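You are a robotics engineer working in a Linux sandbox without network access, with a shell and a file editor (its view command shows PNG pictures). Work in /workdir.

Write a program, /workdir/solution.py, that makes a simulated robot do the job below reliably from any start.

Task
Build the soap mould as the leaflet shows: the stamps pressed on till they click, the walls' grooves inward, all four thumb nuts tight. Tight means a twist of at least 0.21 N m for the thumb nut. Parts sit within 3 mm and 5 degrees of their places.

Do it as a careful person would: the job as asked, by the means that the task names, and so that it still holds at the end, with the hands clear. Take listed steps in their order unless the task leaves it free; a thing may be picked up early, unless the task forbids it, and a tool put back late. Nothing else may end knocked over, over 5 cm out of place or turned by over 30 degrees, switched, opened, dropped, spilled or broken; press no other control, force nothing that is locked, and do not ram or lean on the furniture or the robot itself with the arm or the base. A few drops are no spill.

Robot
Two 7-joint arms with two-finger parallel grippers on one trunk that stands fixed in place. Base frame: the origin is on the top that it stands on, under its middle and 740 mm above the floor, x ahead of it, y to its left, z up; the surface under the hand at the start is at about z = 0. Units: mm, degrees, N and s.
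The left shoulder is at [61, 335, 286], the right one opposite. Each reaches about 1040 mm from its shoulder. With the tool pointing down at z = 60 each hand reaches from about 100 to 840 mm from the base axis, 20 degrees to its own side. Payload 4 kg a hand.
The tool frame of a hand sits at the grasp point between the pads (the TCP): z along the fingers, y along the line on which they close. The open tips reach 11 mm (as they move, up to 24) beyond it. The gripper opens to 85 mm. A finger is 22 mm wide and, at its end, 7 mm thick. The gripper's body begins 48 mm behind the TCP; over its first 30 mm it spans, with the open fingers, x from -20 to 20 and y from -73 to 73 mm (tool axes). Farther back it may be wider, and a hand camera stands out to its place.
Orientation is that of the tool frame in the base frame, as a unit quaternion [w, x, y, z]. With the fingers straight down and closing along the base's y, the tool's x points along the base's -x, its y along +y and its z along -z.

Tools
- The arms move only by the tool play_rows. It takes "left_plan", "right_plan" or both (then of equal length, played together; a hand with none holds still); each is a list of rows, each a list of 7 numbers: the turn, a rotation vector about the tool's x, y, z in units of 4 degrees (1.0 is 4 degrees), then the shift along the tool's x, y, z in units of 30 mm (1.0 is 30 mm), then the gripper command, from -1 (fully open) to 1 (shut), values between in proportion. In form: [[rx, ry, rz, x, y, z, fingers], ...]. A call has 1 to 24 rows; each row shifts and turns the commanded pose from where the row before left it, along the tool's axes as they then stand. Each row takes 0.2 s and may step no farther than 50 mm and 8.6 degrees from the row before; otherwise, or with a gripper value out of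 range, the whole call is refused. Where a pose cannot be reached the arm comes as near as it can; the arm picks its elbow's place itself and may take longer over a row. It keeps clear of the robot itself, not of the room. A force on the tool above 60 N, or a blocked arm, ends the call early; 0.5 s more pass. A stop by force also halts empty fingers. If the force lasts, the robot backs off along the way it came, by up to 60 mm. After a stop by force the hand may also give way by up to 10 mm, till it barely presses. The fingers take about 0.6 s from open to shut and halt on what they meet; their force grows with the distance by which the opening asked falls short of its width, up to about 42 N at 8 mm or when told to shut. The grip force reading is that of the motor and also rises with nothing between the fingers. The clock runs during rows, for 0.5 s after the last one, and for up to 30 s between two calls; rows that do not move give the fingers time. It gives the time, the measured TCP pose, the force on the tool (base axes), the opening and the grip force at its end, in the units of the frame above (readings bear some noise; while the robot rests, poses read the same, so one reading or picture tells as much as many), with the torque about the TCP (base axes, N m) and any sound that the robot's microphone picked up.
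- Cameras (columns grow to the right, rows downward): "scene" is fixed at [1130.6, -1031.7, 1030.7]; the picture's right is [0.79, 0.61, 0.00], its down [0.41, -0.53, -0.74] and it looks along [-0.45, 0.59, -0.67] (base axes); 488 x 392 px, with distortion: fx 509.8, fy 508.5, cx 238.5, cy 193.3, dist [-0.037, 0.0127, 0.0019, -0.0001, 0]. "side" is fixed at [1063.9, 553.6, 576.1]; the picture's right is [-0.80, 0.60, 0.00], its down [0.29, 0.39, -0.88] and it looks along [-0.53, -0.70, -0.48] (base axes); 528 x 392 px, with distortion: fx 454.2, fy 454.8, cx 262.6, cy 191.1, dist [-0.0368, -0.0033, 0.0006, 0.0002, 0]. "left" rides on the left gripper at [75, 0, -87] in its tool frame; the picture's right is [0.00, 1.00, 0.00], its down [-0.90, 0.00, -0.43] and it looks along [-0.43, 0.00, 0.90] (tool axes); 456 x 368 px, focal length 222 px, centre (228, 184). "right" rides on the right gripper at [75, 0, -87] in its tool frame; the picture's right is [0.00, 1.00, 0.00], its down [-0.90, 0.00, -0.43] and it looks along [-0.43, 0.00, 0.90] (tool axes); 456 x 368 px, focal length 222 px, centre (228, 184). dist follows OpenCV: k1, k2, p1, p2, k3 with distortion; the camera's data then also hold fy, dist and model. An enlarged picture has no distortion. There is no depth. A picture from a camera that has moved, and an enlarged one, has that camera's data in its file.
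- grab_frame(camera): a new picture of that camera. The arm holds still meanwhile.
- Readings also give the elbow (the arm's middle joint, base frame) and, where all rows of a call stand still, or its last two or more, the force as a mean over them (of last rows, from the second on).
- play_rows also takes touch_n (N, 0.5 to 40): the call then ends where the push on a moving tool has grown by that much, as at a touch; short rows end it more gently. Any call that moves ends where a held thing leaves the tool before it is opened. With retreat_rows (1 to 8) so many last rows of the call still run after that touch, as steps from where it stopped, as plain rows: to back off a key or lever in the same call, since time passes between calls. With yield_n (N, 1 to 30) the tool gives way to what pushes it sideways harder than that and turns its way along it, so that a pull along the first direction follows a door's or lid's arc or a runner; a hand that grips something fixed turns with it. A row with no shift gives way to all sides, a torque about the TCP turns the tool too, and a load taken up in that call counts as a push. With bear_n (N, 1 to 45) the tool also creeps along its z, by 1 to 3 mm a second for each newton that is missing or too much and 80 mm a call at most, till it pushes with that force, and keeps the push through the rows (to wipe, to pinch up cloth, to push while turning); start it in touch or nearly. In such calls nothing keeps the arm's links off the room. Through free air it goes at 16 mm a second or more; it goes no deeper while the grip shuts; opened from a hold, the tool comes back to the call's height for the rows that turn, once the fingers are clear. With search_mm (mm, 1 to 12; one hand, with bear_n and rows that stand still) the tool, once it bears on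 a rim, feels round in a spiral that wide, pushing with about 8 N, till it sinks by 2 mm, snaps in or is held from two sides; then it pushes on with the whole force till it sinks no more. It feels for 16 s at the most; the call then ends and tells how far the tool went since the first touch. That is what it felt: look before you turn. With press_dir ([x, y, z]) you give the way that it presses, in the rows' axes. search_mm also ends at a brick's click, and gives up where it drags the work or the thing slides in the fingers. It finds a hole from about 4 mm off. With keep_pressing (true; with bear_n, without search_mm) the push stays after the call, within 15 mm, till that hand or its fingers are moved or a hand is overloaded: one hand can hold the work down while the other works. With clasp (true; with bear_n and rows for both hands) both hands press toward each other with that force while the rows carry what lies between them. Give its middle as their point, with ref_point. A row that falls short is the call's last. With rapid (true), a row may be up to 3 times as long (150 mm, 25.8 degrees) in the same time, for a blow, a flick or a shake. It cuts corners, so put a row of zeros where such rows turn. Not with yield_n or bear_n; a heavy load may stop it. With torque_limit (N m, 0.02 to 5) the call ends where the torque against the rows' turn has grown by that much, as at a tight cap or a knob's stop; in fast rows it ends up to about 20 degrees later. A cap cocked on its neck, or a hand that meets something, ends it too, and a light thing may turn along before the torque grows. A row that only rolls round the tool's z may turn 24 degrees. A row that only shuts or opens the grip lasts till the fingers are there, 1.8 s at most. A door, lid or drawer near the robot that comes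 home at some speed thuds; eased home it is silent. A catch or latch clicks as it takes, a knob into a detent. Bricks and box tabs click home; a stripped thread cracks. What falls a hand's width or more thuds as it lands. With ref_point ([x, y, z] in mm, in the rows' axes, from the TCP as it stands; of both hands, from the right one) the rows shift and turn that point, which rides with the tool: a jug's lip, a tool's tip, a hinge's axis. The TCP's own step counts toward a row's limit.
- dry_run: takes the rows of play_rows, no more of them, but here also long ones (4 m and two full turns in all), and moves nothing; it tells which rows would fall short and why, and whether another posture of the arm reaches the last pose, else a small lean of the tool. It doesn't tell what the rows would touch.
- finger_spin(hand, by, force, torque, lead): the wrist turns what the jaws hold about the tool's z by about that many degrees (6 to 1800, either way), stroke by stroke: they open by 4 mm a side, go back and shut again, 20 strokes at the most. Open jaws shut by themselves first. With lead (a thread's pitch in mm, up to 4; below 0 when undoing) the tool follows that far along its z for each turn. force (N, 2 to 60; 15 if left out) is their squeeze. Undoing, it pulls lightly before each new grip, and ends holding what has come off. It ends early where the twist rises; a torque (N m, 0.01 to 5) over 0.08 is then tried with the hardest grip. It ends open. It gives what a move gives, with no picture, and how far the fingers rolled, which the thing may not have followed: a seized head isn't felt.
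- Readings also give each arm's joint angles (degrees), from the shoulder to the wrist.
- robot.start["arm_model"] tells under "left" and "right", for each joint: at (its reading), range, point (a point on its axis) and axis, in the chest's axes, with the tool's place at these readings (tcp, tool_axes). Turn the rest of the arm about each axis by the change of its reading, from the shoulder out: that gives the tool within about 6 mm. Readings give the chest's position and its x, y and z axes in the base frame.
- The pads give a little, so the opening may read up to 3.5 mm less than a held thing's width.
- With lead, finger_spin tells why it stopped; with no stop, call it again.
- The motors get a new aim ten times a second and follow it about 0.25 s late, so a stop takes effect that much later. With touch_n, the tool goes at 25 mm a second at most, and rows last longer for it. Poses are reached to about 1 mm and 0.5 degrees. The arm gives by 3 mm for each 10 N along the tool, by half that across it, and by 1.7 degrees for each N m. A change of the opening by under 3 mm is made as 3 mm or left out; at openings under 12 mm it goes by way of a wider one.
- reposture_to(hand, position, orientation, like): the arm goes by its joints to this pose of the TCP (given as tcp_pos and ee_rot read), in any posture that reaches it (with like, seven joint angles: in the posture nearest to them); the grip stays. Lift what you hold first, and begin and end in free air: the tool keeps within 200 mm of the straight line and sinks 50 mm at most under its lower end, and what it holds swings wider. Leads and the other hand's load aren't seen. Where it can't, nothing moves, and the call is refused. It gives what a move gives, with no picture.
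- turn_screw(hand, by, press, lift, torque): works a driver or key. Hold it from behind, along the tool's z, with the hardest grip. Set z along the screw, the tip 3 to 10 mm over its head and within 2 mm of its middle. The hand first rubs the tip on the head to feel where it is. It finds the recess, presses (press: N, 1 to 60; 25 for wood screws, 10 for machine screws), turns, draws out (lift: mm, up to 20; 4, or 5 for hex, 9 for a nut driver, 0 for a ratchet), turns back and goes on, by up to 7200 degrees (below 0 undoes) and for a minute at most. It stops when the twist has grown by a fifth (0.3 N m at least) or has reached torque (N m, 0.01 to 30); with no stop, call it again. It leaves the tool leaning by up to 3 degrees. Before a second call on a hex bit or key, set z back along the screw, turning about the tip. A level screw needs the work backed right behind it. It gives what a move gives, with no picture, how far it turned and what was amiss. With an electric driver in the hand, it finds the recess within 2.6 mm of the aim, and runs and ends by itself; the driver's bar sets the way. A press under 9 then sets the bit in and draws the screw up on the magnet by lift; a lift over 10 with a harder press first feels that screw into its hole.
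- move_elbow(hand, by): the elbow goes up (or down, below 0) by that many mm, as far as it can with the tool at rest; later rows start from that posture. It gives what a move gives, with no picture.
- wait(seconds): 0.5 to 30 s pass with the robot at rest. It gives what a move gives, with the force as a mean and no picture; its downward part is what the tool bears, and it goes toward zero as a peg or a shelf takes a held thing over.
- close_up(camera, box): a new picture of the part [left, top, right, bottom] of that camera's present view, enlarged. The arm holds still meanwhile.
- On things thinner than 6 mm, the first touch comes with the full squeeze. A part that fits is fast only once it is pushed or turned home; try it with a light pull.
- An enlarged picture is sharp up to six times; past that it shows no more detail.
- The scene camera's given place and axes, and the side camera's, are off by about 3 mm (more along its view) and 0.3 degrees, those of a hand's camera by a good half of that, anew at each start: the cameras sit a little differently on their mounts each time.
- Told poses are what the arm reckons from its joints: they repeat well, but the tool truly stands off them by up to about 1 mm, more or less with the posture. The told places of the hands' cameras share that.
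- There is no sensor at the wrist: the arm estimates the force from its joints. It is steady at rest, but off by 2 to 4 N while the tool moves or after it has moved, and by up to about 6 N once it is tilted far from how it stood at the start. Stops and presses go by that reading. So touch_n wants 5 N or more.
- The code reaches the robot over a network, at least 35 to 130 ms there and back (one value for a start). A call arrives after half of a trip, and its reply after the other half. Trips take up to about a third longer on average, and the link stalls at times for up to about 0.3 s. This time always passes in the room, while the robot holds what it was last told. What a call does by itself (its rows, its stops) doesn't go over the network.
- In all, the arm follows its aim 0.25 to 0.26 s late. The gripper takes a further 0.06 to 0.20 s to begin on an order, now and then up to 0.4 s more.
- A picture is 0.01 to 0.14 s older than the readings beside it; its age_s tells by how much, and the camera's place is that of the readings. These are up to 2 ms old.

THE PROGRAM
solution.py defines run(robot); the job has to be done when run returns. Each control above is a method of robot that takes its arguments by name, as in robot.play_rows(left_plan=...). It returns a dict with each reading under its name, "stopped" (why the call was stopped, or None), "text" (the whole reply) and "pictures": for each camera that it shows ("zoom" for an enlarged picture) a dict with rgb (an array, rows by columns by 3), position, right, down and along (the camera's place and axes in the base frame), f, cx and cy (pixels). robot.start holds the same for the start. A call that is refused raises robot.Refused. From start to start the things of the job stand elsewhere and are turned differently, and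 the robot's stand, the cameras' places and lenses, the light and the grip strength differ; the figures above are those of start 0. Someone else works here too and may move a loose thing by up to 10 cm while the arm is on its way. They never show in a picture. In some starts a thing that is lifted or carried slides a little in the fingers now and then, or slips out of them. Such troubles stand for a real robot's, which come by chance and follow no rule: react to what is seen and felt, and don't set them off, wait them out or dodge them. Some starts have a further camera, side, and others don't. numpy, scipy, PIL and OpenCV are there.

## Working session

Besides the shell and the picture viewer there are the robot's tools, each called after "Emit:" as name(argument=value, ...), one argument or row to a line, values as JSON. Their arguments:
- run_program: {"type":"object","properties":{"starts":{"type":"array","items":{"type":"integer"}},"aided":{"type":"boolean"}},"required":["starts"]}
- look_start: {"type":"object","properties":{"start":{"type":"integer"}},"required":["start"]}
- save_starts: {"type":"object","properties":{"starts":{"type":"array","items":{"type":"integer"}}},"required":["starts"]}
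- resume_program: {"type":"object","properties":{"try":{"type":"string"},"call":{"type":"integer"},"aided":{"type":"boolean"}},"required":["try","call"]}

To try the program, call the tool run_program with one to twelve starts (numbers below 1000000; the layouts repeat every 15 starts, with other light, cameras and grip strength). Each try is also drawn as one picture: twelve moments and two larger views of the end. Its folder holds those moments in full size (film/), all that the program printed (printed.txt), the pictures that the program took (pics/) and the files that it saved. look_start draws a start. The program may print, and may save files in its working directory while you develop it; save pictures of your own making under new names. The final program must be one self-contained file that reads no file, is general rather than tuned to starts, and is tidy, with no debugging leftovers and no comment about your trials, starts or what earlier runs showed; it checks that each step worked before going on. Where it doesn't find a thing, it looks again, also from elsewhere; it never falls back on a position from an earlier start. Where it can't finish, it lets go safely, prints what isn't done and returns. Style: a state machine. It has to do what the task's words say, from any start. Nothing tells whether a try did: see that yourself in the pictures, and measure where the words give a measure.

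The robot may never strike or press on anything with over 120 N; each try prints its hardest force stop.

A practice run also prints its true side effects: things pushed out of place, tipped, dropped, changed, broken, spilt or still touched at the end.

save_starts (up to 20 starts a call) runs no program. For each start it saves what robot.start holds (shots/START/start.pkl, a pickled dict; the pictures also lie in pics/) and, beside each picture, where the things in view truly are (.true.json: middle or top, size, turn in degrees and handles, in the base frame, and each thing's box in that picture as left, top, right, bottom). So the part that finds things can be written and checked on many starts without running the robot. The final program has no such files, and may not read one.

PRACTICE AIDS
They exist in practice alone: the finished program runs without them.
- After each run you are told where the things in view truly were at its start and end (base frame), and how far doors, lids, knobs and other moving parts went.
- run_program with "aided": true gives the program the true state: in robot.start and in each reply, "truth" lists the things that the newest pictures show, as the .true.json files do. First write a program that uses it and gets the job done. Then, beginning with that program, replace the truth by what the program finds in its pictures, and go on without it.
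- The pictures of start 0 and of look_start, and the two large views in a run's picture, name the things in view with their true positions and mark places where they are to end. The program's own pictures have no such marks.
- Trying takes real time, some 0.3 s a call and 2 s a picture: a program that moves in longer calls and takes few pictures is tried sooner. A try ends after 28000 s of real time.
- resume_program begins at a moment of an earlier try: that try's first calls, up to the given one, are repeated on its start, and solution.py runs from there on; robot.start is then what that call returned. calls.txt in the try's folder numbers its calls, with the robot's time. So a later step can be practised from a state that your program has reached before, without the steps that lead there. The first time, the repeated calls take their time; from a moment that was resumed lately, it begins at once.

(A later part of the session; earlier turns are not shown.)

```bash
cd /workdir; cat src/70_worker.py src/80_planning.py
```

```text
# ---------------------------------------------------------------- moving among the things

FOREARM_RADIUS = 50.0
FINGER_ROW = 228.0
VIEW_TURNS = np.array([pose(rotation=tool_rotation(yaw, turn(Z * way) @ X * lean))
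                       for yaw in range(0, 360, 15)
                       for lean, way in [(0, 0), *itertools.product((12, 24, 36), range(0, 360, 45))]])
VIEW_RAYS = unit(list(itertools.product((0.05, -0.17, -0.45), (0, -0.45, 0.45), (1,))))


@dataclasses.dataclass
class Hold:
    part: Part
    grasp: Grasp


class Worker(Hand):
    """A hand that knows the scene and the other hand, and keeps clear of both."""

    def __init__(self, link, name):
        super().__init__(link, name)
        self.scene = self.other = self.hold = None
        self.rest_pose = pose((330, self.arm.side * 620, 350), tool_rotation(self.arm.side * 130))

    def obstacles(self, *left_out):
        held = [worker.hold.part for worker in (self, self.other) if worker.hold]
        things = [*self.scene.obstacles(*left_out, *held), (gripper_shape(round(self.other.opening)), self.other.tool)]
        if self.other.hold and self.other.hold.part not in left_out:
            things.append((self.other.hold.part.kind.shape, self.other.held_place))
        return things

    @property
    def held_place(self):
        return self.tool @ inverse(self.hold.grasp.tool)

    def arm_gap(self, tools, obstacles):
        _, elbows, wrists, _ = self.arm.solve(np.asarray(tools), SWIVELS[0])
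        return gap(np.linspace(wrists, elbows, 6), obstacles, 2 * FOREARM_RADIUS) - FOREARM_RADIUS

    def room(self, tools):
        """How near the arm, the hand and what it holds come to anything in any of the poses."""
        obstacles = self.obstacles()
        points = [gripper_shape(round(self.opening)).skin(12.0)]
        if self.hold:
            points.append(apply(inverse(self.hold.grasp.tool), self.hold.part.kind.shape.skin(10.0)))
        return min(gap(apply_each(tools, np.concatenate(points)), obstacles), self.arm_gap(tools, obstacles))

    def check_grip(self):
        if self.hold and self.opening < max(self.hold.grasp.width - 5, 1.5):
            name, self.hold = self.hold.part.kind.name, None
            raise Setback(f"the {name} left the fingers")

    def move(self, poses, **options):
        """Plays the poses and tells whether that went through without a stop."""
        reply = self.play(poses, **options)
        self.check_grip()
        return not reply["stopped"]

    def route(self, goal):
        """The lowest clear way to the goal: up, across and down."""
        start, routes = self.tool, []
        tight = min(self.room([start]), self.room([goal]), 4.0) - 1
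        for height in [0, *np.arange(min(start[2, 3], goal[2, 3]) + 30, 520, 30)]:
            up, over = (shifted(end, Z * max(height - end[2, 3], 0)) for end in (start, goal))
            change = self.yaw_change(up, over)
            if (self.room([up, *glide(up, over, change, 22)]) > 14
                    and self.room(glide(start, up, 0, 22) + glide(over, goal, 0, 22)) > tight):
                way = glide(start, up, 0) + [up] + glide(up, over, change) + [over] + glide(over, goal, 0)
                routes.append((self.arm.solve(np.array(way), SWIVELS[0])[3].min(), way))
                if routes[-1][0] > min(self.arm.solve(np.array([start, goal]), SWIVELS[0])[3].min(), 8) - 3:
                    break
        if not routes:
            raise Setback(f"the {self.name} hand has no clear way")
        return max(routes, key=lambda route: route[0])[1]

    def travel(self, goal):
        for attempt in range(3):
            if attempt == 2:
                self.reposture(goal)
            if not self.move(self.route(goal), rest=1):
                raise Setback(f"the {self.name} hand was stopped on its way")
            if max(self.miss(goal)) < 3:
                return
        raise Setback(f"the {self.name} hand fell short")

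    def reposture(self, goal):
        """Brings the arm, high above the table, into the posture that suits the goal."""
        start, end = (shifted(end, Z * max(420 - end[2, 3], 0)) for end in (self.tool, goal))
        self.move(glide(self.tool, start))
        x, y, z, w = Rotation.from_matrix(end[:3, :3]).as_quat()
        self.link.call("reposture_to", hand=self.name, position=end[:3, 3].tolist(), orientation=[w, x, y, z],
                       like=self.arm.solve(end, SWIVELS[0])[0].tolist())

    def feel_to(self, goal, force=8.0):
        """Goes slowly and straight to the goal, and tells whether it got there without a touch."""
        return self.move(glide(self.tool, goal, step=20), touch_n=force)

    def reach_in(self, goal):
        """Like feel_to, but a touch has to be felt twice at the same place to count."""
        while True:
            before = self.miss(goal)[0]
            if self.feel_to(goal) or self.miss(goal)[0] < 1.5:
                return True
            if before - self.miss(goal)[0] < 5:
                return False
            self.play(glide(self.tool, backed(self.tool, 3)))

    def settle(self, goal, span=15.0, tolerance=0.45):
        """Works the last error out of the sticking joints, for things that reach span mm from the TCP."""
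        for _ in range(3):
            error = step_between(self.tool, goal)
            if np.linalg.norm(error[:3] * (1, 1, 0.4)) + span * np.radians(np.linalg.norm(error[3:])) < tolerance:
                break
            self.move([nudged(goal, np.array([1, 1, 0.3, 0.2, 0.2, 0.4]) * size) for size in (1.5, -1.2, 0.8, -0.5, 0.2, 0)])

    def close_on(self, part, grasp):
        self.open_to(0)
        if not grasp.width - 3.5 < self.opening < grasp.width + 2:
            raise Setback(f"the fingers missed the {part.kind.name}")
        self.hold = Hold(part, grasp)

    def let_go(self, opening, way):
        """Opens, and draws the hand back along a way till it is in free air."""
        if self.hold:
            self.hold.part.place, self.hold = self.held_place, None
        self.open_to(opening)
        self.withdraw(way)

    def withdraw(self, way, least=30):
        lengths = np.arange(least, 200, 15)
        length = next((length for length in lengths if self.room([shifted(self.tool, way * length)]) > 14), lengths[-1])
        goal = shifted(self.tool, way * length)
        if not (self.feel_to(goal, 15) or self.feel_to(goal, 25)):
            raise Setback(f"the {self.name} hand is caught")

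    def park(self):
        if self.miss(self.rest_pose)[0] > 10:
            self.travel(self.rest_pose)

    def vantage(self, points, direction, distance, weight=1.0, rays=VIEW_RAYS):
        """A pose from which the camera sees the points from about that direction, and its cost."""
        middle = points.mean(0)
        aims = self.lens.mount[:3, 3] + distance * rays
        tools = np.array([pose(middle) @ VIEW_TURNS @ pose(-aim) for aim in aims]).reshape(-1, 4, 4)
        eyes = unit(apply_each(tools, self.lens.mount[None, :3, 3])[:, 0] - middle)
        pixels = self.lens.pixels((points - tools[:, None, :3, 3]) @ tools[:, :3, :3])
        unseen = ((pixels < 8) | (pixels > (self.lens.size[0] - 8, FINGER_ROW))).any(-1).mean(1)
        rolls = self.arm.solve(tools, SWIVELS[0])[0][:, 6]
        costs = (weight * np.degrees(np.arccos(np.clip(eyes @ unit(direction), -1, 1))) + 40 * unseen
                 + 0.3 * np.degrees(np.arccos(np.clip(-tools[:, 2, 2], -1, 1))) + self.arm.strain(tools)
                 + 0.04 * np.abs(rolls - self.read("joint angles")[6]))
        cost, best = cheapest(costs, lambda index: 0 if self.room([tools[index]]) > 20 else math.inf)
        return cost, None if best is None else tools[best]

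    def look_at(self, points, direction, distance):
        _, tool = self.vantage(points, direction, distance)
        if tool is None:
            raise Setback(f"the {self.name} hand finds no place to look from")
        self.travel(tool)
        return self.picture_of(points)

# ---------------------------------------------------------------- planning

APPROACH = 45.0
FINGER_ROOMS = ((16, 0), (11, 4), (7, 10), (3.5, 25))
RELEASE_ROOMS = ((14, 0), (8, 3))
HAND_OVER_COST = 70.0
MEETING_TURNS = Rotation.random(1500, random_state=0).as_matrix()
MEETING_PLACES = list(itertools.product((0, 110), (-130, 0, 130), (200, 290)))


def lean_of(tools):
    return np.degrees(np.arccos(np.clip(-np.asarray(tools)[..., 2, 2], -1, 1)))


def widest_opening(tools, width, rooms, obstacles):
    """The best opening with which the fingers can pass through the poses, with its cost."""
    closed = crowding(gripper_gap(tools[:1], width, obstacles))
    best = (math.inf, None)
    for room, cost in rooms:
        if closed + cost < best[0]:
            best = min(best, (cost + max(closed, crowding(gripper_gap(tools, width + room, obstacles))), width + room),
                       key=lambda option: option[0])
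    return best


def plan_release(worker, part, grasp, places, costs=0.0):
    """Of the places, the best to lower a held part to: its cost, its index, the tool's pose and the opening."""
    twins = part.kind.twins
    tools = np.array([place @ twin @ grasp.tool for place in places for twin in twins])
    costs = np.repeat(costs + np.zeros(len(places)), len(twins)) + worker.arm.strain(tools) + 0.2 * lean_of(tools)
    costs += 0.5 * worker.arm.strain(pose(Z * 80) @ tools) + 0.01 * np.abs(worker.arm.solve(tools, SWIVELS[0])[0][:, 6])
    obstacles, openings = worker.scene.obstacles(part), {}

    def surcharge(index):
        way = [tools[index], backed(tools[index], 15), backed(tools[index], 35), shifted(tools[index], Z * 25)]
        cost, openings[index] = widest_opening(way, grasp.width, RELEASE_ROOMS, obstacles)
        return cost + crowding(worker.arm_gap(way, obstacles), 5)

    cost, best = cheapest(costs, surcharge)
    return (cost, None, None, None) if best is None else (cost, best // len(twins), tools[best], openings[best])


def plan_seating(worker, part, grasp):
    """The best free seat for a part in this grasp: its cost, the seat, the tool's pose there and the opening."""
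    seats = worker.scene.free_seats(part.kind)
    if not grasp.can_seat:
        return math.inf, None, None, None
    places = [worker.scene.kit @ shifted(seat, Z * part.kind.halt) for seat in seats]
    cost, index, tool, opening = plan_release(worker, part, grasp, places)
    return cost, None if index is None else seats[index], tool, opening


def plan_setting_down(worker):
    """The tool's pose and opening for laying a held part back, or on a free place on the mat."""
    part, scene = worker.hold.part, worker.scene
    shape, obstacles = part.kind.shape, worker.scene.obstacles(part)
    places = [part.place] if part.seat is None else []
    for x, y, flip in itertools.product(range(-80, 200, 30), range(-360, 361, 30), (0, 90, 180, 270)):
        for yaw in (0,) if part.kind.is_round else (0, 90, 180, 270):
            place = spun(Z * yaw) @ spun(X * flip)
            extent = corners(shape, place)
            place = scene.mat @ shifted(place, (x, y, MAT_TOP - extent[:, 2].min()))
            steady = np.ptp(extent[:, :2], axis=0).min() > max(0.25 * np.ptp(extent[:, 2]), 16 * part.kind.is_round)
            outline = apply(inverse(scene.mat), corners(shape, place))[:, :2]
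            if steady and (outline > MAT_LOW[:2]).all() and (outline < MAT_HIGH[:2]).all():
                if shape_gap(shape, place, obstacles[2:]) > 18:
                    places.append(place)
    costs = np.array([20 * (place is not part.place) + 0.3 * angle_between(place[:3, 2], Z) for place in places])
    return plan_release(worker, part, worker.hold.grasp, places, costs)[2:]


def passing_room(giver, receiver):
    """How near two grippers come to each other while one takes a part from the other."""
    relative = inverse(giver.tool) @ receiver.tool
    holding, opened = ([(gripper_shape(round(giver.width + room)), np.eye(4))] for room in (0, RELEASE_ROOMS[0][0]))
    room = gripper_gap([relative], receiver.width, holding)
    if room > 0:
        room = min(room, gripper_gap([backed(relative, back) for back in (0, 20, 45)], receiver.width + 12, holding),
                   gripper_gap([pose(Z * back) @ relative for back in (0, 20, 45)], receiver.width, opened))
    return room


def best_second_grasp(kind, giver, seating_cost):
    """The best way to take a part from the giver's grasp: its cost, the grasp, and the twin that it counts from."""
    options = [(grasp, twin) for grasp in grasps_of(kind) for twin in kind.twins
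               if grasp.can_seat and (not kind.is_round or angle_between(grasp.tool[:3, 2], -Z) < 20)]

    def surcharge(index):
        grasp, twin = options[index]
        cost = 2 * crowding(passing_room(giver, Grasp(twin @ grasp.tool, grasp.width)), 2)
        return cost if cost == math.inf else cost + seating_cost(grasp)

    cost, best = cheapest([grasp.cost for grasp, _ in options], surcharge)
    return (cost, None, None) if best is None else (cost, *options[best])


def plan_pick(part, workers, jitter):
    """The worker, the part's pose as the grasp counts it, the grasp and the opening; None if there is no way."""
    kind, openings = part.kind, {}
    twins = kind.twins if kind.is_round else HALF_TURNS[:1]
    options = list(itertools.product(workers, twins, grasps_of(kind)))
    tools = np.array([part.place @ twin @ grasp.tool for _, twin, grasp in options])
    costs = np.concatenate([worker.arm.strain(share) + worker.arm.strain(share @ pose(-Z * APPROACH))
                            for worker, share in zip(workers, np.split(tools, len(workers)))])
    costs += np.where(lean_of(tools) < 55, 0.4 * lean_of(tools), math.inf) + jitter(len(options))
    costs += [grasp.cost + HAND_OVER_COST * (not grasp.can_seat) + 10 * (worker is not workers[0]) for worker, _, grasp in options]
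    obstacles = workers[0].scene.obstacles(part)

    @functools.cache
    def seating_cost(worker, grasp):
        return plan_seating(worker, part, grasp)[0]

    @functools.cache
    def onward_cost(worker, grasp):
        if seating_cost(worker, grasp) < math.inf:
            return seating_cost(worker, grasp)
        cost = best_second_grasp(kind, grasp, functools.partial(seating_cost, worker.other))[0]
        return min(cost, 200) + HAND_OVER_COST * grasp.can_seat

    def surcharge(index):
        worker, _, grasp = options[index]
        way = [backed(tools[index], back) for back in (0, 12, 28, APPROACH)]
        cost, openings[index] = widest_opening(way, grasp.width, FINGER_ROOMS, obstacles)
        if cost < math.inf:
            cost += crowding(worker.arm_gap(way, obstacles), 5)
        return cost if cost == math.inf else cost + onward_cost(worker, grasp)

    _, best = cheapest(costs, surcharge)
    if best is None:
        return None
    worker, twin, grasp = options[best]
    return worker, part.place @ twin, grasp, openings[best]


def plan_meeting(giver, grasp, jitter):
    """Where to hold a part so that the other hand can take it in the grasp; None if there is no such pose."""
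    receiver, part = giver.other, giver.hold.part
    places = np.tile(np.eye(4), (len(MEETING_PLACES), len(MEETING_TURNS), 1, 1))
    places[..., :3, :3], places[..., :3, 3] = MEETING_TURNS, apply(giver.scene.kit, MEETING_PLACES)[:, None]
    places = places.reshape(-1, 4, 4)
    costs = 0.05 * places[:, 2, 3] + jitter(len(places))
    for worker, tool in ((giver, giver.hold.grasp.tool), (receiver, grasp.tool)):
        tools = places @ tool
        costs += (worker.arm.strain(tools) + worker.arm.strain(tools @ pose(-Z * 110))
                  + 0.004 * lean_of(tools) ** 2 + 15 * (1 + worker.arm.side * tools[:, 1, 2]))
    obstacles = giver.scene.obstacles(part)

    def surcharge(index):
        room, arms = shape_gap(part.kind.shape, places[index], obstacles), []
        for worker, held in ((giver, giver.hold.grasp), (receiver, grasp)):
            way = [backed(places[index] @ held.tool, back) for back in (0, 55, 110)]
            room = min(room, gripper_gap(way, held.width + 14, obstacles), worker.arm_gap(way, obstacles))
            arms.append(np.linspace(*worker.arm.solve(way[0], SWIVELS[0])[1:3], 5))
        return 0 if room > 20 and np.linalg.norm(arms[0][:, None] - arms[1], axis=-1).min() > 200 else math.inf

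    _, best = cheapest(costs, surcharge)
    return None if best is None else places[best]
```

```bash
cd /workdir; cat src/90_job.py
```

```text
# ---------------------------------------------------------------- the job

FIRST_LOOKS = [(420, -90), (420, 90), (520, -250), (520, 250), (330, 0)]
STATIONS = [(x, y) for row, y in enumerate(range(-480, 481, 160)) for x in ((-20, 170), (170, -20))[row % 2]]
SURVEY_BOX, SURVEY_RAY = (76, 0, 380, 245), unit([(-0.17, 0, 1)])
FINGER_BOXES = ((88, 207, 184, 285), (272, 207, 368, 285))
ENTRY_SWAYS, ENTRY_DEPTH = (0.0, 0.9, 1.4, 1.9), 6.0
NUT_TORQUE, NUT_PITCH = 0.3, 1.0
MOST_SETBACKS = 8


def directions_round(axis, count, slope=0.55):
    """Directions evenly spread round the upright, the first toward the axis."""
    return [unit(Z + slope * turn(Z * (heading(axis) + 360 * index / count)) @ X) for index in range(count)]


def seat_error(part, kit):
    """How far a part is from its seat, in mm and in degrees."""
    place = inverse(kit @ part.seat) @ part.place
    turned = swing(Z, place[:3, 2]) if part.kind.is_round else turn_of(place[:3, :3])
    return np.linalg.norm(place[:3, 3]), np.linalg.norm(turned)


class Job:
    """The state machine: each state is a method that gives the next state."""

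    def __init__(self, robot):
        self.link = Link(robot)
        self.workers = left, right = [Worker(self.link, name) for name in ("left", "right")]
        self.scene = left.scene = right.scene = Scene([left.arm, right.arm])
        left.other, right.other = right, left
        self.worker, self.part = right, None
        self.setbacks = self.surveys = self.reviews = 0
        self.random = np.random.default_rng(0)

    def run(self):
        state = self.find_mould
        while state:
            try:
                state = state()
            except Setback as setback:
                print(f"Setback: {setback}.")
                self.setbacks += 1
                state = self.recover if self.setbacks <= MOST_SETBACKS else self.finish

    def jitter(self, count):
        """Noise for the planners' costs, so that a step that failed is tried in another way."""
        return self.random.uniform(0, 6 * min(self.setbacks, 4), count)

    def use(self, worker):
        worker.other.park()
        self.worker = worker
        return worker

    def best_placed(self, point):
        """The worker that has a point most easily in reach."""
        tools = [pose(point + Z * 100, tool_rotation(yaw)) for yaw in range(0, 360, 45)]
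        return min(self.workers, key=lambda worker: worker.arm.strain(tools).min() + 3 * (worker is not self.worker))

    def find_mould(self):
        """Looks over the table for the mould's base, then calibrates both cameras on it."""
        for worker in self.workers:
            worker.open_to(FULL_OPENING)
            worker.move(glide(worker.tool, shifted(worker.tool, Z * max(400 - worker.tool[2, 3], 0))))
        worker, pictures = self.use(self.worker), []
        for x, y in FIRST_LOOKS:
            worker.travel(pose((x, y, 400), tool_rotation(worker.arm.side * -20)))
            pictures.append(worker.picture([0, 0, *worker.lens.size]))
            kit = find_base(pictures[-2:])
            if kit is not None:
                break
        else:
            raise Setback("the mould's base is not in sight")
        self.scene.mat = self.scene.kit = max((kit, kit @ spun(Z * 180)),
                                              key=lambda mat: edge_support(MAT, mat, pictures, slack=4)[0])
        kits = [self.calibrate(self.use(hand)) for hand in (worker, worker.other)]
        self.scene.mat = self.scene.kit = mean_pose(kits)
        return self.survey

    def calibrate(self, worker):
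        pictures = []
        for yaw in (0, -90, -180):
            rotation = tool_rotation(heading(self.scene.kit[:3, 0]) + worker.arm.side * (yaw - 30))
            aim = worker.lens.mount[:3, 3] + 330 * SURVEY_RAY[0]
            worker.travel(pose(apply(self.scene.kit, Z * BASE_TOP) - rotation @ aim, rotation))
            pictures.append(worker.picture(SURVEY_BOX))
        kit = calibrate(worker.lens, self.scene.kit, pictures, [worker.picture(box) for box in FINGER_BOXES])
        if edge_support(BASE, kit, pictures)[0] < 0.45:
            self.scene.kit = None
            raise Setback(f"the {worker.name} camera does not show the base clearly")
        measure_grey(worker.lens, kit, pictures)
        return kit

    def survey(self):
        """Takes pictures all over the table, each time from other places, and finds the loose parts in them."""
        scene, pictures = self.scene, []
        shift = self.random.uniform(-45, 45, 2) * (self.surveys > 0)
        self.surveys += 1
        for worker in (self.worker, self.worker.other):
            self.use(worker).open_to(FULL_OPENING)
            stations = [station for station in STATIONS if (station[1] + 40 * worker.arm.side) * worker.arm.side > 0]
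            for station in stations[::int(worker.arm.side)]:
                _, tool = worker.vantage(apply(scene.mat, [[*(station + shift), MAT_TOP]]), Z, 380, 0.1, SURVEY_RAY)
                if tool is not None:
                    worker.travel(tool)
                    pictures.append(worker.picture(SURVEY_BOX))
        self.find_kit_again(pictures)
        before, scene.parts = scene.parts, scene.seated()
        wanted = {kind: len(scene.free_seats(kind)) for step in STEPS for kind in step}
        for find in (find_slabs, find_rounds):
            for kind, place in find(wanted, pictures, scene.mat, scene.things()):
                same = [part for part in before if part.inspected and part.kind.colour == kind.colour
                        and np.linalg.norm(part.place[:3, 3] - place[:3, 3]) < 3]
                scene.parts.append(Part(same[0].kind if same else kind, place, inspected=bool(same)))
        return self.choose

    def find_kit_again(self, pictures):
        scene = self.scene
        inside = [(part.kind.shape, part.place) for part in scene.seated()]
        kit = fit_edges(BASE, scene.kit, pictures, inside, 3, (3, 3, 0.3, 0.05, 0.05, 1))
        if edge_support(BASE, kit, pictures, inside, 0.8)[0] < 0.45:
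            kit = find_base(views_of(scene.kit[:3, 3], pictures))
            if kit is None:
                raise Setback("the mould's base is not in sight")
            kit = max((kit, kit @ spun(Z * 180)), key=lambda option: option[:3, 0] @ scene.kit[:3, 0])
        scene.move_kit(kit)

    def choose(self):
        """Takes the next part of the first step of the leaflet that is not done."""
        for step in STEPS:
            parts = [part for part in self.scene.parts if part.kind in step and not part.home
                     and (part.seat is not None or self.scene.free_seats(part.kind))]
            if parts:
                parts.sort(key=lambda part: (part.seat is None, self.best_placed(part.place[:3, 3]) is not self.worker,
                                             self.random.random() * self.setbacks))
                self.part = parts[0]
                return self.inspect if self.part.seat is None else self.fasten
            lacking = [kind.name for kind in step if self.scene.free_seats(kind)]
            if lacking:
                raise Setback(f"no {lacking[0]} is in sight")
        return self.review

    def inspect(self):
        """Looks closely at the part from several sides to learn just how it lies."""
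        part, others = self.part, self.scene.things(self.part)
        worker = self.use(self.best_placed(part.place[:3, 3]))
        worker.open_to(FULL_OPENING)
        if part.kind.is_round:
            outline = part.place[:3, 3] + corners(Shape([(-np.full(3, 20), np.full(3, 20))]), np.eye(4))
            pictures = [worker.look_at(outline, way, 200) for way in directions_round(part.place[:3, 2], 3)]
            score, part.kind, place = fit_round(look_alikes(part.kind), part.place[:3, 3], pictures, others, [part.place])
        else:
            pictures = []
            for way in directions_round(np.cross(Z, part.place[:3, 0]), 2):
                pictures.append(worker.look_at(corners(part.kind.shape, part.place), way, 240))
                if part.kind in SLABS[:2]:
                    pictures.append(worker.picture_of(corners(Shape([((-35, -11, -23), (35, 11, 23))]), part.place)))
            score, place = fit_slab(part.kind, part.place, pictures, others)
        if score < 0.5:
            raise Setback(f"the {part.kind.name} is not where it was")
        part.place, part.inspected = right_way_up(part.kind, place, pictures, others), True
        return self.pick if any(part.kind in step for step in self.open_steps()[:1]) else self.choose

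    def open_steps(self):
        return [step for step in STEPS if sum(part.home and part.kind in step for part in self.scene.parts)
                < sum(len(kind.seats) for kind in step)]

    def pick(self):
        """Grips the part, after a last look at it between the open fingers, and lifts it."""
        part = self.part
        plan = plan_pick(part, [self.worker, self.worker.other], self.jitter)
        if plan is None:
            raise Setback(f"the {part.kind.name} leaves no room for the fingers")
        worker, part.place, grasp, opening = plan
        self.use(worker).open_to(opening)
        worker.travel(backed(part.place @ grasp.tool, APPROACH))
        part.place = self.aim_at(part.place, self.scene.things(part))
        self.take(part.place, grasp)
        worker.withdraw(Z)
        return self.carry

    def aim_at(self, place, others, doubt=0.7):
        """The part's pose as the working hand sees it now, where that agrees with the pose known."""
        part, shape = self.part, self.part.kind.shape
        picture = self.worker.picture_of(corners(shape, place))
        turns = np.array([2, 2, 0.01] if part.kind.is_round else [1, 0.3, 0.5])
        seen = fit_edges(shape, place, [picture], others, 3, np.r_[1, 1, 1, turns] * doubt)
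        if edge_support(shape, seen, [picture], others)[0] < 0.45:
            raise Setback(f"the {part.kind.name} is not where it was")
        return seen

    def take(self, place, grasp):
        worker, part, goal = self.worker, self.part, place @ grasp.tool
        if not worker.reach_in(goal):
            raise Setback(f"the fingers met something on their way to the {part.kind.name}")
        worker.settle(goal, tolerance=0.7)
        worker.close_on(part, grasp.taken_at(inverse(place) @ worker.tool))

    def look_at_hold(self):
        """Measures how the part sits in the fingers."""
        worker = self.worker
        worker.check_grip()
        kind, grasp = worker.hold.part.kind, worker.hold.grasp
        picture = worker.picture_of(corners(kind.shape, worker.held_place))
        support, tool = fit_held(kind, grasp, picture)
        if support < 0.45:
            raise Setback(f"the {kind.name} is not clearly seen in the fingers")
        worker.hold.grasp = Grasp(tool, grasp.width)

    def carry(self):
        """Decides whether this hand can put the part in, or the other one has to take it."""
        self.look_at_hold()
        _, seat, _, _ = plan_seating(self.worker, self.part, self.worker.hold.grasp)
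        return self.hand_over if seat is None else self.insert

    def hand_over(self):
        """Holds the part out for the other hand, which takes it from its upper side."""
        giver, receiver, part = self.worker, self.worker.other, self.part
        _, grasp, twin = best_second_grasp(part.kind, giver.hold.grasp,
                                           functools.cache(lambda grasp: plan_seating(receiver, part, grasp)[0]))
        meeting = grasp and plan_meeting(giver, Grasp(twin @ grasp.tool, grasp.width), self.jitter)
        if meeting is None:
            raise Setback(f"the {part.kind.name} cannot be handed over")
        giver.travel(meeting @ giver.hold.grasp.tool)
        self.look_at_hold()
        place, others = giver.held_place @ twin, [(gripper_shape(round(giver.opening)), giver.tool)]
        self.worker = receiver
        receiver.open_to(grasp.width + 12)
        receiver.travel(backed(place @ grasp.tool, 110))
        place = self.aim_at(place, others, 1.5)
        if not receiver.reach_in(backed(place @ grasp.tool, APPROACH)):
            raise Setback("the hands touched")
        giver.check_grip()
        self.take(self.aim_at(place, others, 1.5), grasp)
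        giver.hold = None
        giver.let_go(giver.opening + RELEASE_ROOMS[0][0], -giver.tool[:3, 2])
        giver.feel_to(backed(giver.tool, 40), 15)
        giver.park()
        return self.carry

    def look_at_mould(self):
        """Measures the base, and the play of the walls and dividers on it, as the working hand sees them now."""
        worker, scene = self.worker, self.scene
        pictures = [worker.picture_of(corners(BASE, scene.kit))]
        held = [(self.part.kind.shape, worker.held_place)]
        others = held + [(part.kind.shape, part.place) for part in scene.seated()]
        kit = fit_edges(BASE, scene.kit, pictures, others, 3, (2, 2, 0.2, 0.02, 0.02, 0.5))
        if edge_support(BASE, kit, pictures, others, 0.6)[0] < 0.4:
            raise Setback("the mould's base is not where it was")
        scene.move_kit(kit)
        for part in scene.seated():
            if part.kind in SLABS[:3]:
                part.place = fit_edges(part.kind.shape, kit @ part.seat, pictures, held + scene.things(part, self.part),
                                       1.5, (0.6, 0.6, 0.05, 0.05, 0.02, 0.3))

    def insert(self):
        """Brings the part over its seat and lowers it, checking that it goes in."""
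        worker, part, scene, kind = self.worker, self.part, self.scene, self.part.kind
        _, seat, tool, opening = plan_seating(worker, part, worker.hold.grasp)
        target = inverse(scene.kit) @ tool @ inverse(worker.hold.grasp.tool)
        worker.travel(backed(shifted(tool, (scene.kit[:3, 3] - tool[:3, 3]) * (0.4, 0.4, 0) + Z * 60), 110))
        self.look_at_hold()
        self.look_at_mould()
        place, entry = scene.fitted(kind, target), kind.entry - kind.halt
        worker.travel(shifted(place, Z * (entry + 10)) @ worker.hold.grasp.tool)
        self.link.heard = ""
        for sway in ENTRY_SWAYS:
            if self.enter(shifted(place, Z * entry), min(entry, ENTRY_DEPTH), sway) and self.lower(place):
                break
            worker.feel_to(shifted(worker.tool, Z * (entry + 8 - self.heights_over(place).min())), 25)
        else:
            raise Setback(f"the {kind.name} does not go in")
        worker.let_go(opening, unit(Z - worker.tool[:3, 2]) if kind.is_round else Z)
        part.seat, part.place = seat, scene.kit @ shifted(seat, Z * kind.halt)
        return self.fasten

    def heights_over(self, place):
        """How far each corner of the held part is above its own in that place."""
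        shape = self.part.kind.shape
        return (corners(shape, self.worker.held_place) - corners(shape, place))[:, 2]

    def enter(self, mouth, depth, sway):
        """Lowers the held part by depth into the mouth, circling by sway, and tells whether all of it went in."""
        worker, span = self.worker, self.part.kind.shape.high[0]
        self.look_at_hold()
        above = shifted(mouth, Z * 2.5) @ worker.hold.grasp.tool
        worker.move(glide(worker.tool, above, turn_step=3))
        worker.settle(above, span)
        way = []
        for share in np.linspace(0, 1, 25 if sway else 5)[1:]:
            angle, radius = 8 * math.pi * share, sway * min(1, 8 * (1 - share))
            step = [radius * math.cos(angle), radius * math.sin(angle), 1 - share * (depth + 1),
                    0, 0, 0.4 * radius * math.sin(0.6 * angle)]
            way.append(nudged(mouth, np.array(step)) @ worker.hold.grasp.tool)
        worker.move(way, touch_n=14 if sway else 8)
        self.look_at_hold()
        return self.heights_over(mouth).max() < -0.5 * depth

    def lower(self, place):
        """Lowers the held part till it rests, and tells whether that is in the place."""
        worker, height = self.worker, math.inf
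        for force in (7, 9, 12):
            worker.feel_to(shifted(place, -Z * 2) @ worker.hold.grasp.tool, force)
            before, height = height, self.heights_over(place).mean()
            if height < 1.2 or before - height < 2:
                break
            worker.move([shifted(worker.tool, Z * 2)])
        self.look_at_hold()
        return self.heights_over(place).max() < 2

    def fasten(self):
        return self.press if self.part.kind in STAMPS else self.tighten if self.part.kind is NUTS else self.confirm

    def over_part(self, grasp):
        """Brings the better placed hand above the seated part, for a grasp from straight above."""
        part = self.part
        for worker in (self.worker, self.worker.other):
            _, _, tool, _ = plan_release(worker, part, grasp, [part.place])
            if tool is not None:
                self.use(worker).travel(backed(tool, APPROACH))
                return worker, tool
        raise Setback(f"the {part.kind.name} in the mould is out of reach")

    def press(self):
        """Presses the stamp down with the shut finger tips till it clicks."""
        if "snap" not in self.link.heard:
            worker, tool = self.over_part(Grasp(pose(Z * (6 + tip_reach(0)), DOWN), 0))
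            worker.open_to(0)
            worker.feel_to(shifted(tool, -Z * 4), 6)
            for force in (30, 45):
                if "snap" not in self.link.heard:
                    worker.play([], rest=20, bear_n=force)
            worker.withdraw(Z, APPROACH)
        if "snap" not in self.link.heard:
            self.part.seat = None
            raise Setback(f"the {self.part.kind.name} did not click")
        return self.done

    def tighten(self):
        """Runs the nut down its rod till the twist is well over what counts as tight."""
        part = self.part
        grasp = Grasp(*rim_grasp(NUT, 0, 6.5))
        self.worker.open_to(grasp.width + 14)
        worker, tool = self.over_part(grasp)
        worker.open_to(grasp.width + 14)
        part.place = self.aim_at(tool @ inverse(grasp.tool), self.scene.things(part))
        goal = pose(apply(part.place, grasp.tool[:3, 3]), tool[:3, :3])
        if not worker.reach_in(goal):
            raise Setback("the fingers met something on their way to the thumb nut")
        worker.settle(goal)
        for _ in range(5):
            reply = self.link.call("finger_spin", hand=worker.name, by=1800, force=30, torque=NUT_TORQUE, lead=NUT_PITCH)
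            tight = "rose to the torque" in reply["text"]
            if tight or "nothing" in reply["text"]:
                break
        part.place = shifted(part.place, Z * (worker.tool[2, 3] - goal[2, 3]))
        worker.let_go(grasp.width + 14, Z)
        if not tight:
            raise Setback("the thumb nut did not come tight")
        return self.confirm

    def confirm(self):
        """Looks whether the part sits in its seat."""
        part, scene, worker = self.part, self.scene, self.worker
        worker.open_to(FULL_OPENING)
        outline = corners(part.kind.shape, part.place)
        pictures = [worker.look_at(outline, way, 240) for way in directions_round(part.place[:3, 1], 2, 0.35)]
        doubt = (2, 2, 2, 2, 2, 0.01 if part.kind.is_round else 2)
        part.place = fit_edges(part.kind.shape, part.place, pictures, scene.things(part), 2.5, doubt)
        support = edge_support(part.kind.shape, part.place, pictures, scene.things(part))[0]
        distance, angle = seat_error(part, scene.kit)
        if support < 0.4 or distance > 2.7 or angle > 4:
            part.seat = None
            raise Setback(f"the {part.kind.name} does not sit right")
        return self.done

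    def done(self):
        part = self.part
        if part.kind in STAMPS:
            part.place = self.scene.kit @ part.seat
        part.home, self.setbacks = True, 0
        return self.choose

    def review(self):
        return self.finish

    def free_hands(self):
        """Lays down what a hand holds, and brings both hands into free air."""
        for worker in sorted(self.workers, key=lambda worker: worker.hold is not None):
            if worker.hold and worker.opening < max(worker.hold.grasp.width - 5, 1.5):
                worker.hold = None
            if not worker.hold:
                worker.let_go(min(worker.opening + 10, FULL_OPENING), -worker.tool[:3, 2])
                worker.park()
                continue
            worker.withdraw(Z)
            tool, opening = plan_setting_down(worker)
            if tool is None:
                raise Setback(f"there is no place to lay the {worker.hold.part.kind.name} down")
            worker.travel(shifted(tool, Z * APPROACH))
            worker.reach_in(shifted(tool, -Z * 2))
            worker.let_go(opening, -worker.tool[:3, 2])

    def recover(self):
        self.free_hands()
        return self.find_mould if self.scene.kit is None else self.survey

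    def finish(self):
        """Leaves the hands clear, and tells what is not done."""
        try:
            self.free_hands()
            for worker in self.workers:
                worker.park()
        except Setback as setback:
            print(f"The hands could not be cleared: {setback}.")
        for kind in itertools.chain(*STEPS):
            lacking = len(kind.seats) - sum(part.home for part in self.scene.seated(kind))
            if lacking:
                print(f"Not done: {lacking} of {len(kind.seats)}, {kind.name}.")
        if not self.open_steps():
            print("The mould is built.")


def run(robot):
    Job(robot).run()
```

```bash
cd /workdir; cat dev/dbg.py; cat dev/env.py dev/ev1.py dev/ed.py dev/vw.py build.sh
```

```text
import pickle, time, os, io, json
np.set_printoptions(precision=2, suppress=True, linewidth=200)
CFG=json.load(open('/workdir/dev/cfg.json'))
KINDS={k.name:k for st in STEPS for k in st}
class Pk(pickle.Pickler):
    def persistent_id(s,o):
        if isinstance(o,Kind): return ('k',o.name)
        if isinstance(o,np.ndarray) and o.shape==(4,4):
            for k in KINDS.values():
                for i,t in enumerate(k.seats):
                    if t is o: return ('s',k.name,i)
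        for c in (Part,Hold,Grasp,Lens):
            if o is c: return ('c',c.__name__)
class Un(pickle.Unpickler):
    def persistent_load(s,p): return KINDS[p[1]] if p[0]=='k' else KINDS[p[1]].seats[p[2]] if p[0]=='s' else globals()[p[1]]
G=dict(calls=0,n=0,state='',t0=time.time(),job=None,cpu=time.process_time())
LOG=open('log.txt','w',buffering=1)
def log(*a): print(*a,file=LOG)
def show(pic,items,tag,others=()):
    im=pic.rgb.copy()
    for sh,T in items:
        pts,_=seen_edges(sh,T,pic,others); uv=pic.project(apply(T,pts))[0]
        for u,v in np.round(uv).astype(int): im[max(v,0):v+1,max(u,0):u+1]=(255,0,255)
    G['n']+=1; cv2.imwrite(f"d{G['n']:03d}_{tag}.jpg",im[...,::-1],[1,92]); return G['n']
def dump(tag,**k):
    def conv(o):
        if isinstance(o,Picture): return ('pic',{a:b for a,b in o.data.items()},o.lens.mount,o.lens.fix,o.lens.grey,o.reading,o.opening)
        if isinstance(o,Shape): return ('shape',[n for n,v in globals().items() if v is o][:1] or o.boxes)
        if isinstance(o,Kind): return ('kind',o.name)
        if isinstance(o,(list,tuple)): return [conv(x) for x in o]
        return o
    pickle.dump({a:conv(b) for a,b in k.items()},open(f"p{G['n']:03d}_{tag}.pkl",'wb'))
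_call=Link.call
def call(s,control,**k):
    G['calls']+=1; r=_call(s,control,**k)
    odd=[l for l in r['text'].split('\n') if l and not l.startswith(('left_','right_','chest','time_s')) and 'joints allow' not in l]
    if control!='close_up' and (odd or r['stopped']) and (control!='play_rows' or 'touch_n' not in k or any('heard' in l or 'left the' in l for l in odd) or CFG.get('verbose')):
        log('     ',G['calls'],control,'|'.join(odd)[:260])
    if 'truth' in r and r['truth']: G['truth']=r['truth']
    return r
Link.call=call
def kitpose(T):
    P=inverse(G['job'].scene.kit)@T; return f"{P[:3,3].round(1)} tilt {angle_between(P[:3,2],Z):.0f} yaw {heading(P[:3,0]):.1f}"
def hook(owner,name,after):
    f=owner[name] if isinstance(owner,dict) else getattr(owner,name)
    def g(*a,**k):
        r=f(*a,**k); after(r,*a,**k); return r
    g.__name__=name
    if isinstance(owner,dict): owner[name]=g
    else: setattr(owner,name,g)
def caller(n=3):
    import sys; return sys._getframe(n).f_code.co_name
def on_support(r,shape,place,pictures,others=(),slack=0.4):
    c=caller()
    if c in('aim_at','look_at_mould','confirm','review'):
        n=[show(p,[(shape,place)],c,others) for p in pictures]; log(f'    {c} d{n} support {r[0]:.2f}/{r[1]}',kitpose(place))
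        if CFG.get('dump'): dump(c,shape=shape,place=place,pictures=pictures,others=others)
hook(globals(),'edge_support',on_support)
def on_round(r,kinds,middle,pictures,others,guesses=()):
    if caller()=='inspect':
        n=[show(p,[(r[1].shape,r[2])],'insp',others) for p in pictures]; log(f'    inspect d{n} {r[1].name} {r[0]:.2f}',kitpose(r[2])); dump('insp',kinds=kinds,middle=middle,pictures=pictures,others=others,result=r,guesses=guesses)
hook(globals(),'fit_round',on_round)
def on_slab(r,kind,guess,pictures,others,**k):
    if caller()=='inspect':
        n=[show(p,[(kind.shape,r[1])],'insp',others) for p in pictures]; log(f'    inspect d{n} {kind.name} {r[0]:.2f}',kitpose(r[1])); dump('insp',kind=kind,guess=guess,pictures=pictures,others=others,result=r)
hook(globals(),'fit_slab',on_slab)
def on_find(r,wanted,pictures,mat,known):
    log('    found',len(r),'of',sum(v for k,v in wanted.items() if k.is_round==(r[0][0].is_round if r else True)),'; '.join(f"{k.name[:7]} {apply(inverse(mat),T[:3,3]).round()} {angle_between(T[:3,2],Z):.0f}" for k,T in r))
    if len(known)==3+len(G['job'].scene.seated()): G['n']+=1; dump('survey',pictures=pictures,mat=mat,known=known,wanted=[(k,v) for k,v in wanted.items()])
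for n in('find_slabs','find_rounds'): hook(globals(),n,on_find)
def gtxt(g): return f"grasp {g.tool[:3,3].round(1)} from {angle_between(g.tool[:3,2],-Z):.0f} w{g.width:.0f} c{g.cost:.0f}"
hook(globals(),'plan_pick',lambda r,*a: log('    pick',r and (r[0].name,gtxt(r[2]),'open',r[3],'lean',round(float(lean_of(r[1]@r[2].tool))))))
hook(globals(),'plan_meeting',lambda r,giver,grasp,j: log('    meet',gtxt(grasp),r is not None and (kitpose(r),lean_of([r@giver.hold.grasp.tool,r@grasp.tool]))))
def on_held(r,kind,grasp,p):
    m=step_between(r[1],grasp.tool)[[0,2,4]]; n=show(p,[(kind.shape,p.tool@inverse(r[1]))],'held')
    log(f'      held d{n} {r[0]:.2f}',m,'SLIP' if np.abs(m).max()>1.5 else '')
    if CFG.get('dump'): dump('held',kind=kind,tool=grasp.tool,width=grasp.width,picture=p,result=r)
hook(globals(),'fit_held',on_held)
hook(Job,'enter',lambda r,s,m,d,sw: log('    enter',r,sw,s.heights_over(m)[[0,-1]],step_between(m,s.worker.held_place),s.worker.read('ft_force')))
hook(Scene,'fitted',lambda r,s,k,seat: k.is_round or log('    fitted',step_between(s.kit@seat,r)[[0,1,5]],[step_between(s.kit@p.seat,p.place)[[0,1,5]].round(1).tolist() for p in s.seated() if p.kind in SLABS[:3]]))
hook(Job,'lower',lambda r,s,goal: log('    lower',r,step_between(goal,s.worker.held_place),s.worker.read('ft_force')))
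hook(Job,'calibrate',lambda r,s,w: log('    cal',w.name,step_between(np.eye(4),w.lens.fix),step_between(s.scene.kit,r),w.lens.grey))
hook(Worker,'reposture',lambda r,s,g: log('    REPOSTURE',s.name,s.read('joint angles')))
hook(Worker,'reach_in',lambda r,s,g: r or log('    reach_in failed',step_between(g,s.tool),s.read('ft_force')))
def save(job,state):
    b=io.BytesIO(); Pk(b).dump(dict(state=state,parts=job.scene.parts,mat=job.scene.mat,kit=job.scene.kit,part=job.part,worker=job.worker.name,heard=job.link.heard,n=G['n'],calls=G['calls'],readings={k:v for k,v in job.link.readings.items() if k!='pictures'},
        hands=[(w.lens,w.hold,w.command) for w in job.workers],counts=(job.setbacks,job.surveys,job.reviews),shoulders=[w.arm.shoulder for w in job.workers]))
    G.setdefault('states',{})[G['calls'],state]=b.getvalue(); pickle.dump(G['states'],open('states.pkl','wb'))
def run(robot):
    state='find_mould'
    if CFG.get('resume'):
        S=pickle.load(open(f"/workdir/runs/{CFG['resume'][0]}/states.pkl",'rb')); key=[k for k in S if k[0]==CFG['resume'][1]][-1]
        d=Un(io.BytesIO(S[key])).load(); st=dict(d['readings']); st.update(robot.start)
        st['pictures']={n:dict(right=X,down=Y,along=Z,position=0*X,f=222,cx=228,cy=184,rgb=np.zeros((368,456,3))) for n in('left','right')}
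        class R:
            start=st
            def __getattr__(s,n): return getattr(robot,n)
        job=Job(R()); sc=job.scene; sc.parts,sc.mat,sc.kit,job.part,job.link.heard=d['parts'],d['mat'],d['kit'],d['part'],d['heard']
        job.setbacks,job.surveys,job.reviews=d['counts']; G['n'],G['calls'],state=d['n'],d['calls'],d['state']
        for w,h in zip(job.workers,d['hands']):
            w.lens,w.hold,w.command=h
            if w.name==d['worker']: job.worker=w
    else: job=Job(robot)
    if CFG.get('skip_stamps'):
        STEPS.append(STEPS.pop(0)); _ch=Job.choose
        def choose(s): return s.review if len(s.open_steps())==1 else _ch(s)
        Job.choose=choose
    if CFG.get('only_stamps'):
        _ch=Job.choose
        def choose(s): return s.finish if s.open_steps()[0] is not STAMPS else _ch(s)
        Job.choose=choose
    if CFG.get('inspect_all'):
        def choose(s):
            pickle.dump(robot.start.get('truth'),open('truth.pkl','wb'))
            for s.part in sorted(s.scene.parts,key=lambda p:(p.place[1,3])):
                try: s.inspect()
                except Setback as e: log('  SETBACK',e)
        Job.choose=choose
    G['job']=job; state=getattr(job,state); total=0
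    while state:
        save(job,state.__name__)
        if state.__name__ not in('choose','done','fasten'): log(f"[{G['calls']} t{job.link.readings['time_s']:.0f} r{time.time()-G['t0']:.0f} c{time.process_time()-G['cpu']:.0f}] {state.__name__} {job.part.kind.name if job.part else ''} {job.worker.name}")
        if CFG.get('stop_at')==[state.__name__,job.part.kind.name if job.part else '']: break
        try: state=state()
        except Setback as e:
            print('Setback',G['calls'],e); log('  SETBACK',e); job.setbacks+=1; total+=1
            state=job.recover if job.setbacks<=MOST_SETBACKS else job.finish
            if total>CFG.get('max_setbacks',99): break
    print('home',sum(p.home for p in job.scene.parts),'setbacks',total,'real',round(time.time()-G['t0']))
import glob,pickle,sys,json,time
sys.path.insert(0,'/workdir')
from mont import mont
for _f in sorted(glob.glob('/workdir/src/[0-9]*.py')): exec(compile(open(_f).read(),_f,'exec'))
np.set_printoptions(precision=2, suppress=True, linewidth=200)
def load(f): return pickle.load(open(f,'rb'))
def mklens(m):
    l=Lens(dict(right=X,down=Y,along=Z,position=0*X,f=222.5,cx=228,cy=184,rgb=np.zeros((368,456,3))),np.eye(4)); l.mount=m; return l
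def survey(run):
    d=load(f'/workdir/runs/{run}/survey.pkl')
    d['lens']={n:mklens(m) for n,m in d['mount'].items()}
    for p in d['pics']: p['pic']=Picture(p['data'],d['lens'][p['hand']],p['tool'],p['opening'])
    b=[t for t in d['truth'] if 'base' in t['name']][0]
    d['kit']=pose(np.array(b['centre'])*[1,1,0],turn(Z*(b['yaw']-90)))
    return d
def draw(pic,items,scale=1,others=()):
    im=cv2.resize(pic.rgb,None,fx=scale,fy=scale,interpolation=cv2.INTER_CUBIC)
    for k,(sh,T) in enumerate(items):
        pts,_=seen_edges(sh,T,pic,others); uv=(pic.project(apply(T,pts))[0]+.5)*scale-.5
        for u,v in np.round(uv).astype(int): im[max(v,0):v+1+(scale>1),max(u,0):u+1+(scale>1)]=[(255,0,255),(0,255,255),(0,0,255)][k%3]
    return im
def rawpic(f):
    d=load(f); C=camera_pose(d); M=pose([75,0,-87],turn([-20,-20,88.45])); return Picture(d,mklens(M),C@inverse(M),85)
RUNS=[f'008_start{s}' for s in (0,7,8,9,12,13)]
def calibrated(run):
    d=survey(run); Ks=[]
    for n in('right','left'):
        ps=[p for p in d['pics'] if p['hand']==n]
        Ks.append(calibrate(d['lens'][n],d['kit'],[p['pic'] for p in ps if p['tag']!='finger'],[p['pic'] for p in ps if p['tag']=='finger']))
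    d['K']=mean_pose(Ks); d['views']=[p['pic'] for p in d['pics'] if p['tag'] not in('finger','first')]; return d
DEBUG=[]
def match_truth(d,kind,T):
    key=kind.name.replace(' wall',' mould wall').replace(' stamp',' soap stamp')
    c=[(np.linalg.norm(np.array(t['centre'])-T[:3,3]),t) for t in d['truth'] if t['name']==key]
    return min(c,key=lambda e:e[0]) if c else (0,dict(tilt=-1,yaw=0))
KINDS={k.name:k for st in STEPS for k in st}
def undump(f):
    lenses={}
    def conv(o):
        if isinstance(o,tuple) and o and isinstance(o[0],str):
            if o[0]=='pic':
                key=o[2].tobytes()
                if key not in lenses:
                    l=lenses[key]=mklens(o[2]); l.fix,l.grey=o[3],o[4]
                return Picture(o[1],lenses[key],o[5],o[6])
            if o[0]=='shape': return globals()[o[1][0]] if isinstance(o[1],list) else Shape(o[1])
            if o[0]=='kind': return KINDS[o[1]]
        if isinstance(o,(list,tuple)): return [conv(x) for x in o]
        return o
    return {a:conv(b) for a,b in load(f).items()}
exec(open('/workdir/dev/env.py').read())
def truth(s):
    T={}
    for f in glob.glob(f'/workdir/shots/{s%15}/pics/*.true.json'):
        t=json.load(open(f)); t=t if isinstance(t,list) else t['things']
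        for x in t: T[x['name'],tuple(x['centre'])]=x
    return dict(truth=list(T.values()))
STARTS=[15,16,18,20,22,23,24,25,26,27,28,29]
def edit(p,*pairs):
    p='/workdir/'+p; s=open(p).read()
    for a,b in pairs:
        assert a in s,(p,a)
        s=s.replace(a,b)
    open(p,'w').write(s)
def swap(p,a,b,new):
    """replace the text from a up to (not including) b"""
    p='/workdir/'+p; s=open(p).read(); i=s.index(a); j=s.index(b,i) if b else len(s)
    open(p,'w').write(s[:i]+new+s[j:])
"""python3 dev/vw.py RUN COLS SCALE start:n,n-m ... -> v/a.png"""
import sys,glob; sys.path.insert(0,'/workdir')
from mont import mont
fs=[];ls=[]
for a in sys.argv[4:]:
    s,ns=a.split(':')
    for n in ns.split(','):
        r=[int(x) for x in n.split('-')]
        for k in range(r[0],r[-1]+1):
            for f in glob.glob(f'/workdir/runs/{sys.argv[1]}_start{s}/d{k:03d}_*.jpg'): fs.append(f); ls.append(f'{s}:{k}')
mont(fs,'/workdir/v/a.png',int(sys.argv[2]),float(sys.argv[3]),ls)
#!/bin/bash
cd /workdir; cat src/[0-9]*.py "$@" > solution.py; python3 -m py_compile solution.py
```

```bash
cd /workdir; cut -c1-250 runs/020_start23/log.txt | tail -32; grep -n -i "repost" runs/020_start23/calls.txt | cut -c1-260 | head; 
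```

```text
    inspect d[6, 7, 8, 9] long wall 0.89 [  17.3 -295.8   36.5] tilt 0 yaw 179.9
    inspect d[10, 11, 12, 13] short wall 0.81 [   2.5 -231.2   36.6] tilt 3 yaw 179.9
    inspect d[14, 15, 16] lavender stamp 0.83 [ 182.4 -330.2   20. ] tilt 1 yaw -59.0
    inspect d[17, 18, 19, 20] short wall 0.86 [  51.5 -196.2   36.8] tilt 0 yaw -179.4
    inspect d[21, 22, 23] honey stamp 0.90 [ 130.4 -240.3   20. ] tilt 0 yaw -24.6
      114 play_rows left hand out of reach, approached as far as the arm can: row 12 (row 12: joint 1, 3 at its end (1 is at the shoulder); short by 44.0 mm and 1.0 degrees)
      115 play_rows left hand out of reach, approached as far as the arm can: row 3 (row 3: joint 1, 3 at its end (1 is at the shoulder); short by 44.0 mm and 1.0 degrees)
  SETBACK reposture_to was refused: it found no way there; nothing moved
      119 play_rows left hand out of reach, approached as far as the arm can: row 3 (row 3: joint 1, 3 at its end (1 is at the shoulder); short by 32.0 mm and 5.0 degrees)
      120 play_rows left hand out of reach, approached as far as the arm can: row 3 (row 3: joint 1, 3 at its end (1 is at the shoulder); short by 37.0 mm and 6.0 degrees)
  SETBACK reposture_to was refused: it found no way there; nothing moved
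      124 play_rows left hand out of reach, approached as far as the arm can: row 3 (row 3: joint 1, 3 at its end (1 is at the shoulder); short by 34.0 mm and 4.0 degrees)
      125 play_rows left hand out of reach, approached as far as the arm can: row 3 (row 3: joint 1, 3 at its end (1 is at the shoulder); short by 33.0 mm and 4.0 degrees)
  SETBACK reposture_to was refused: it found no way there; nothing moved
      129 play_rows left hand out of reach, approached as far as the arm can: row 3 (row 3: joint 1, 3 at its end (1 is at the shoulder); short by 41.0 mm and 5.0 degrees)
      130 play_rows left hand out of reach, approached as far as the arm can: row 3 (row 3: joint 1, 3 at its end (1 is at the shoulder); short by 41.0 mm and 5.0 degrees)
  SETBACK reposture_to was refused: it found no way there; nothing moved
    inspect d[24, 25] long divider 0.65 [  2.2 166.2  35.2] tilt 9 yaw 179.9
    inspect d[26, 27] cross divider 0.72 [  2.4 211.2  35.3] tilt 4 yaw -0.1
    inspect d[28, 29] cross divider 0.79 [  2.3 248.7  35.1] tilt 3 yaw 179.9
    inspect d[30, 31] clamp bar 0.73 [  2.3 299.7  30. ] tilt 180 yaw 179.9
    inspect d[32, 33, 34] thumb nut 0.80 [163.4 173.7  23.9] tilt 1 yaw -150.3
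    inspect d[35, 36, 37] honey stamp 0.94 [116.3 239.7  20.2] tilt 0 yaw -19.7
    inspect d[38, 39] clamp bar 0.83 [  2.5 363.8  29.6] tilt 1 yaw -0.1
      174 play_rows right hand out of reach, approached as far as the arm can: row 1 (row 1: the arm would meet the other arm; short by 28.0 mm and 0.0 degrees)
      176 play_rows right hand out of reach, approached as far as the arm can: row 1 (row 1: the arm would meet the other arm; short by 45.0 mm and 0.0 degrees)
      178 play_rows right hand out of reach, approached as far as the arm can: row 1 (row 1: the arm would meet the other arm; short by 44.0 mm and 0.0 degrees)
    REPOSTURE right [-82.1  17.2 -50.6  71.6  13.2  97.   84.5]
      182 play_rows left hand out of reach, approached as far as the arm can: row 10 (row 10: joint 1, 3 at its end (1 is at the shoulder); short by 23.0 mm and 4.0 degrees)
      183 play_rows left hand out of reach, approached as far as the arm can: row 3 (row 3: joint 1, 3 at its end (1 is at the shoulder); short by 38.0 mm and 7.0 degrees)
  SETBACK reposture_to was refused: it found no way there; nothing moved
    inspect d[40, 41, 42] thumb nut 0.89 [208.1 366.7  24.6] tilt 1 yaw -116.0
47:47 96.5 s reposture_to
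175:175 327.0 s reposture_to
```

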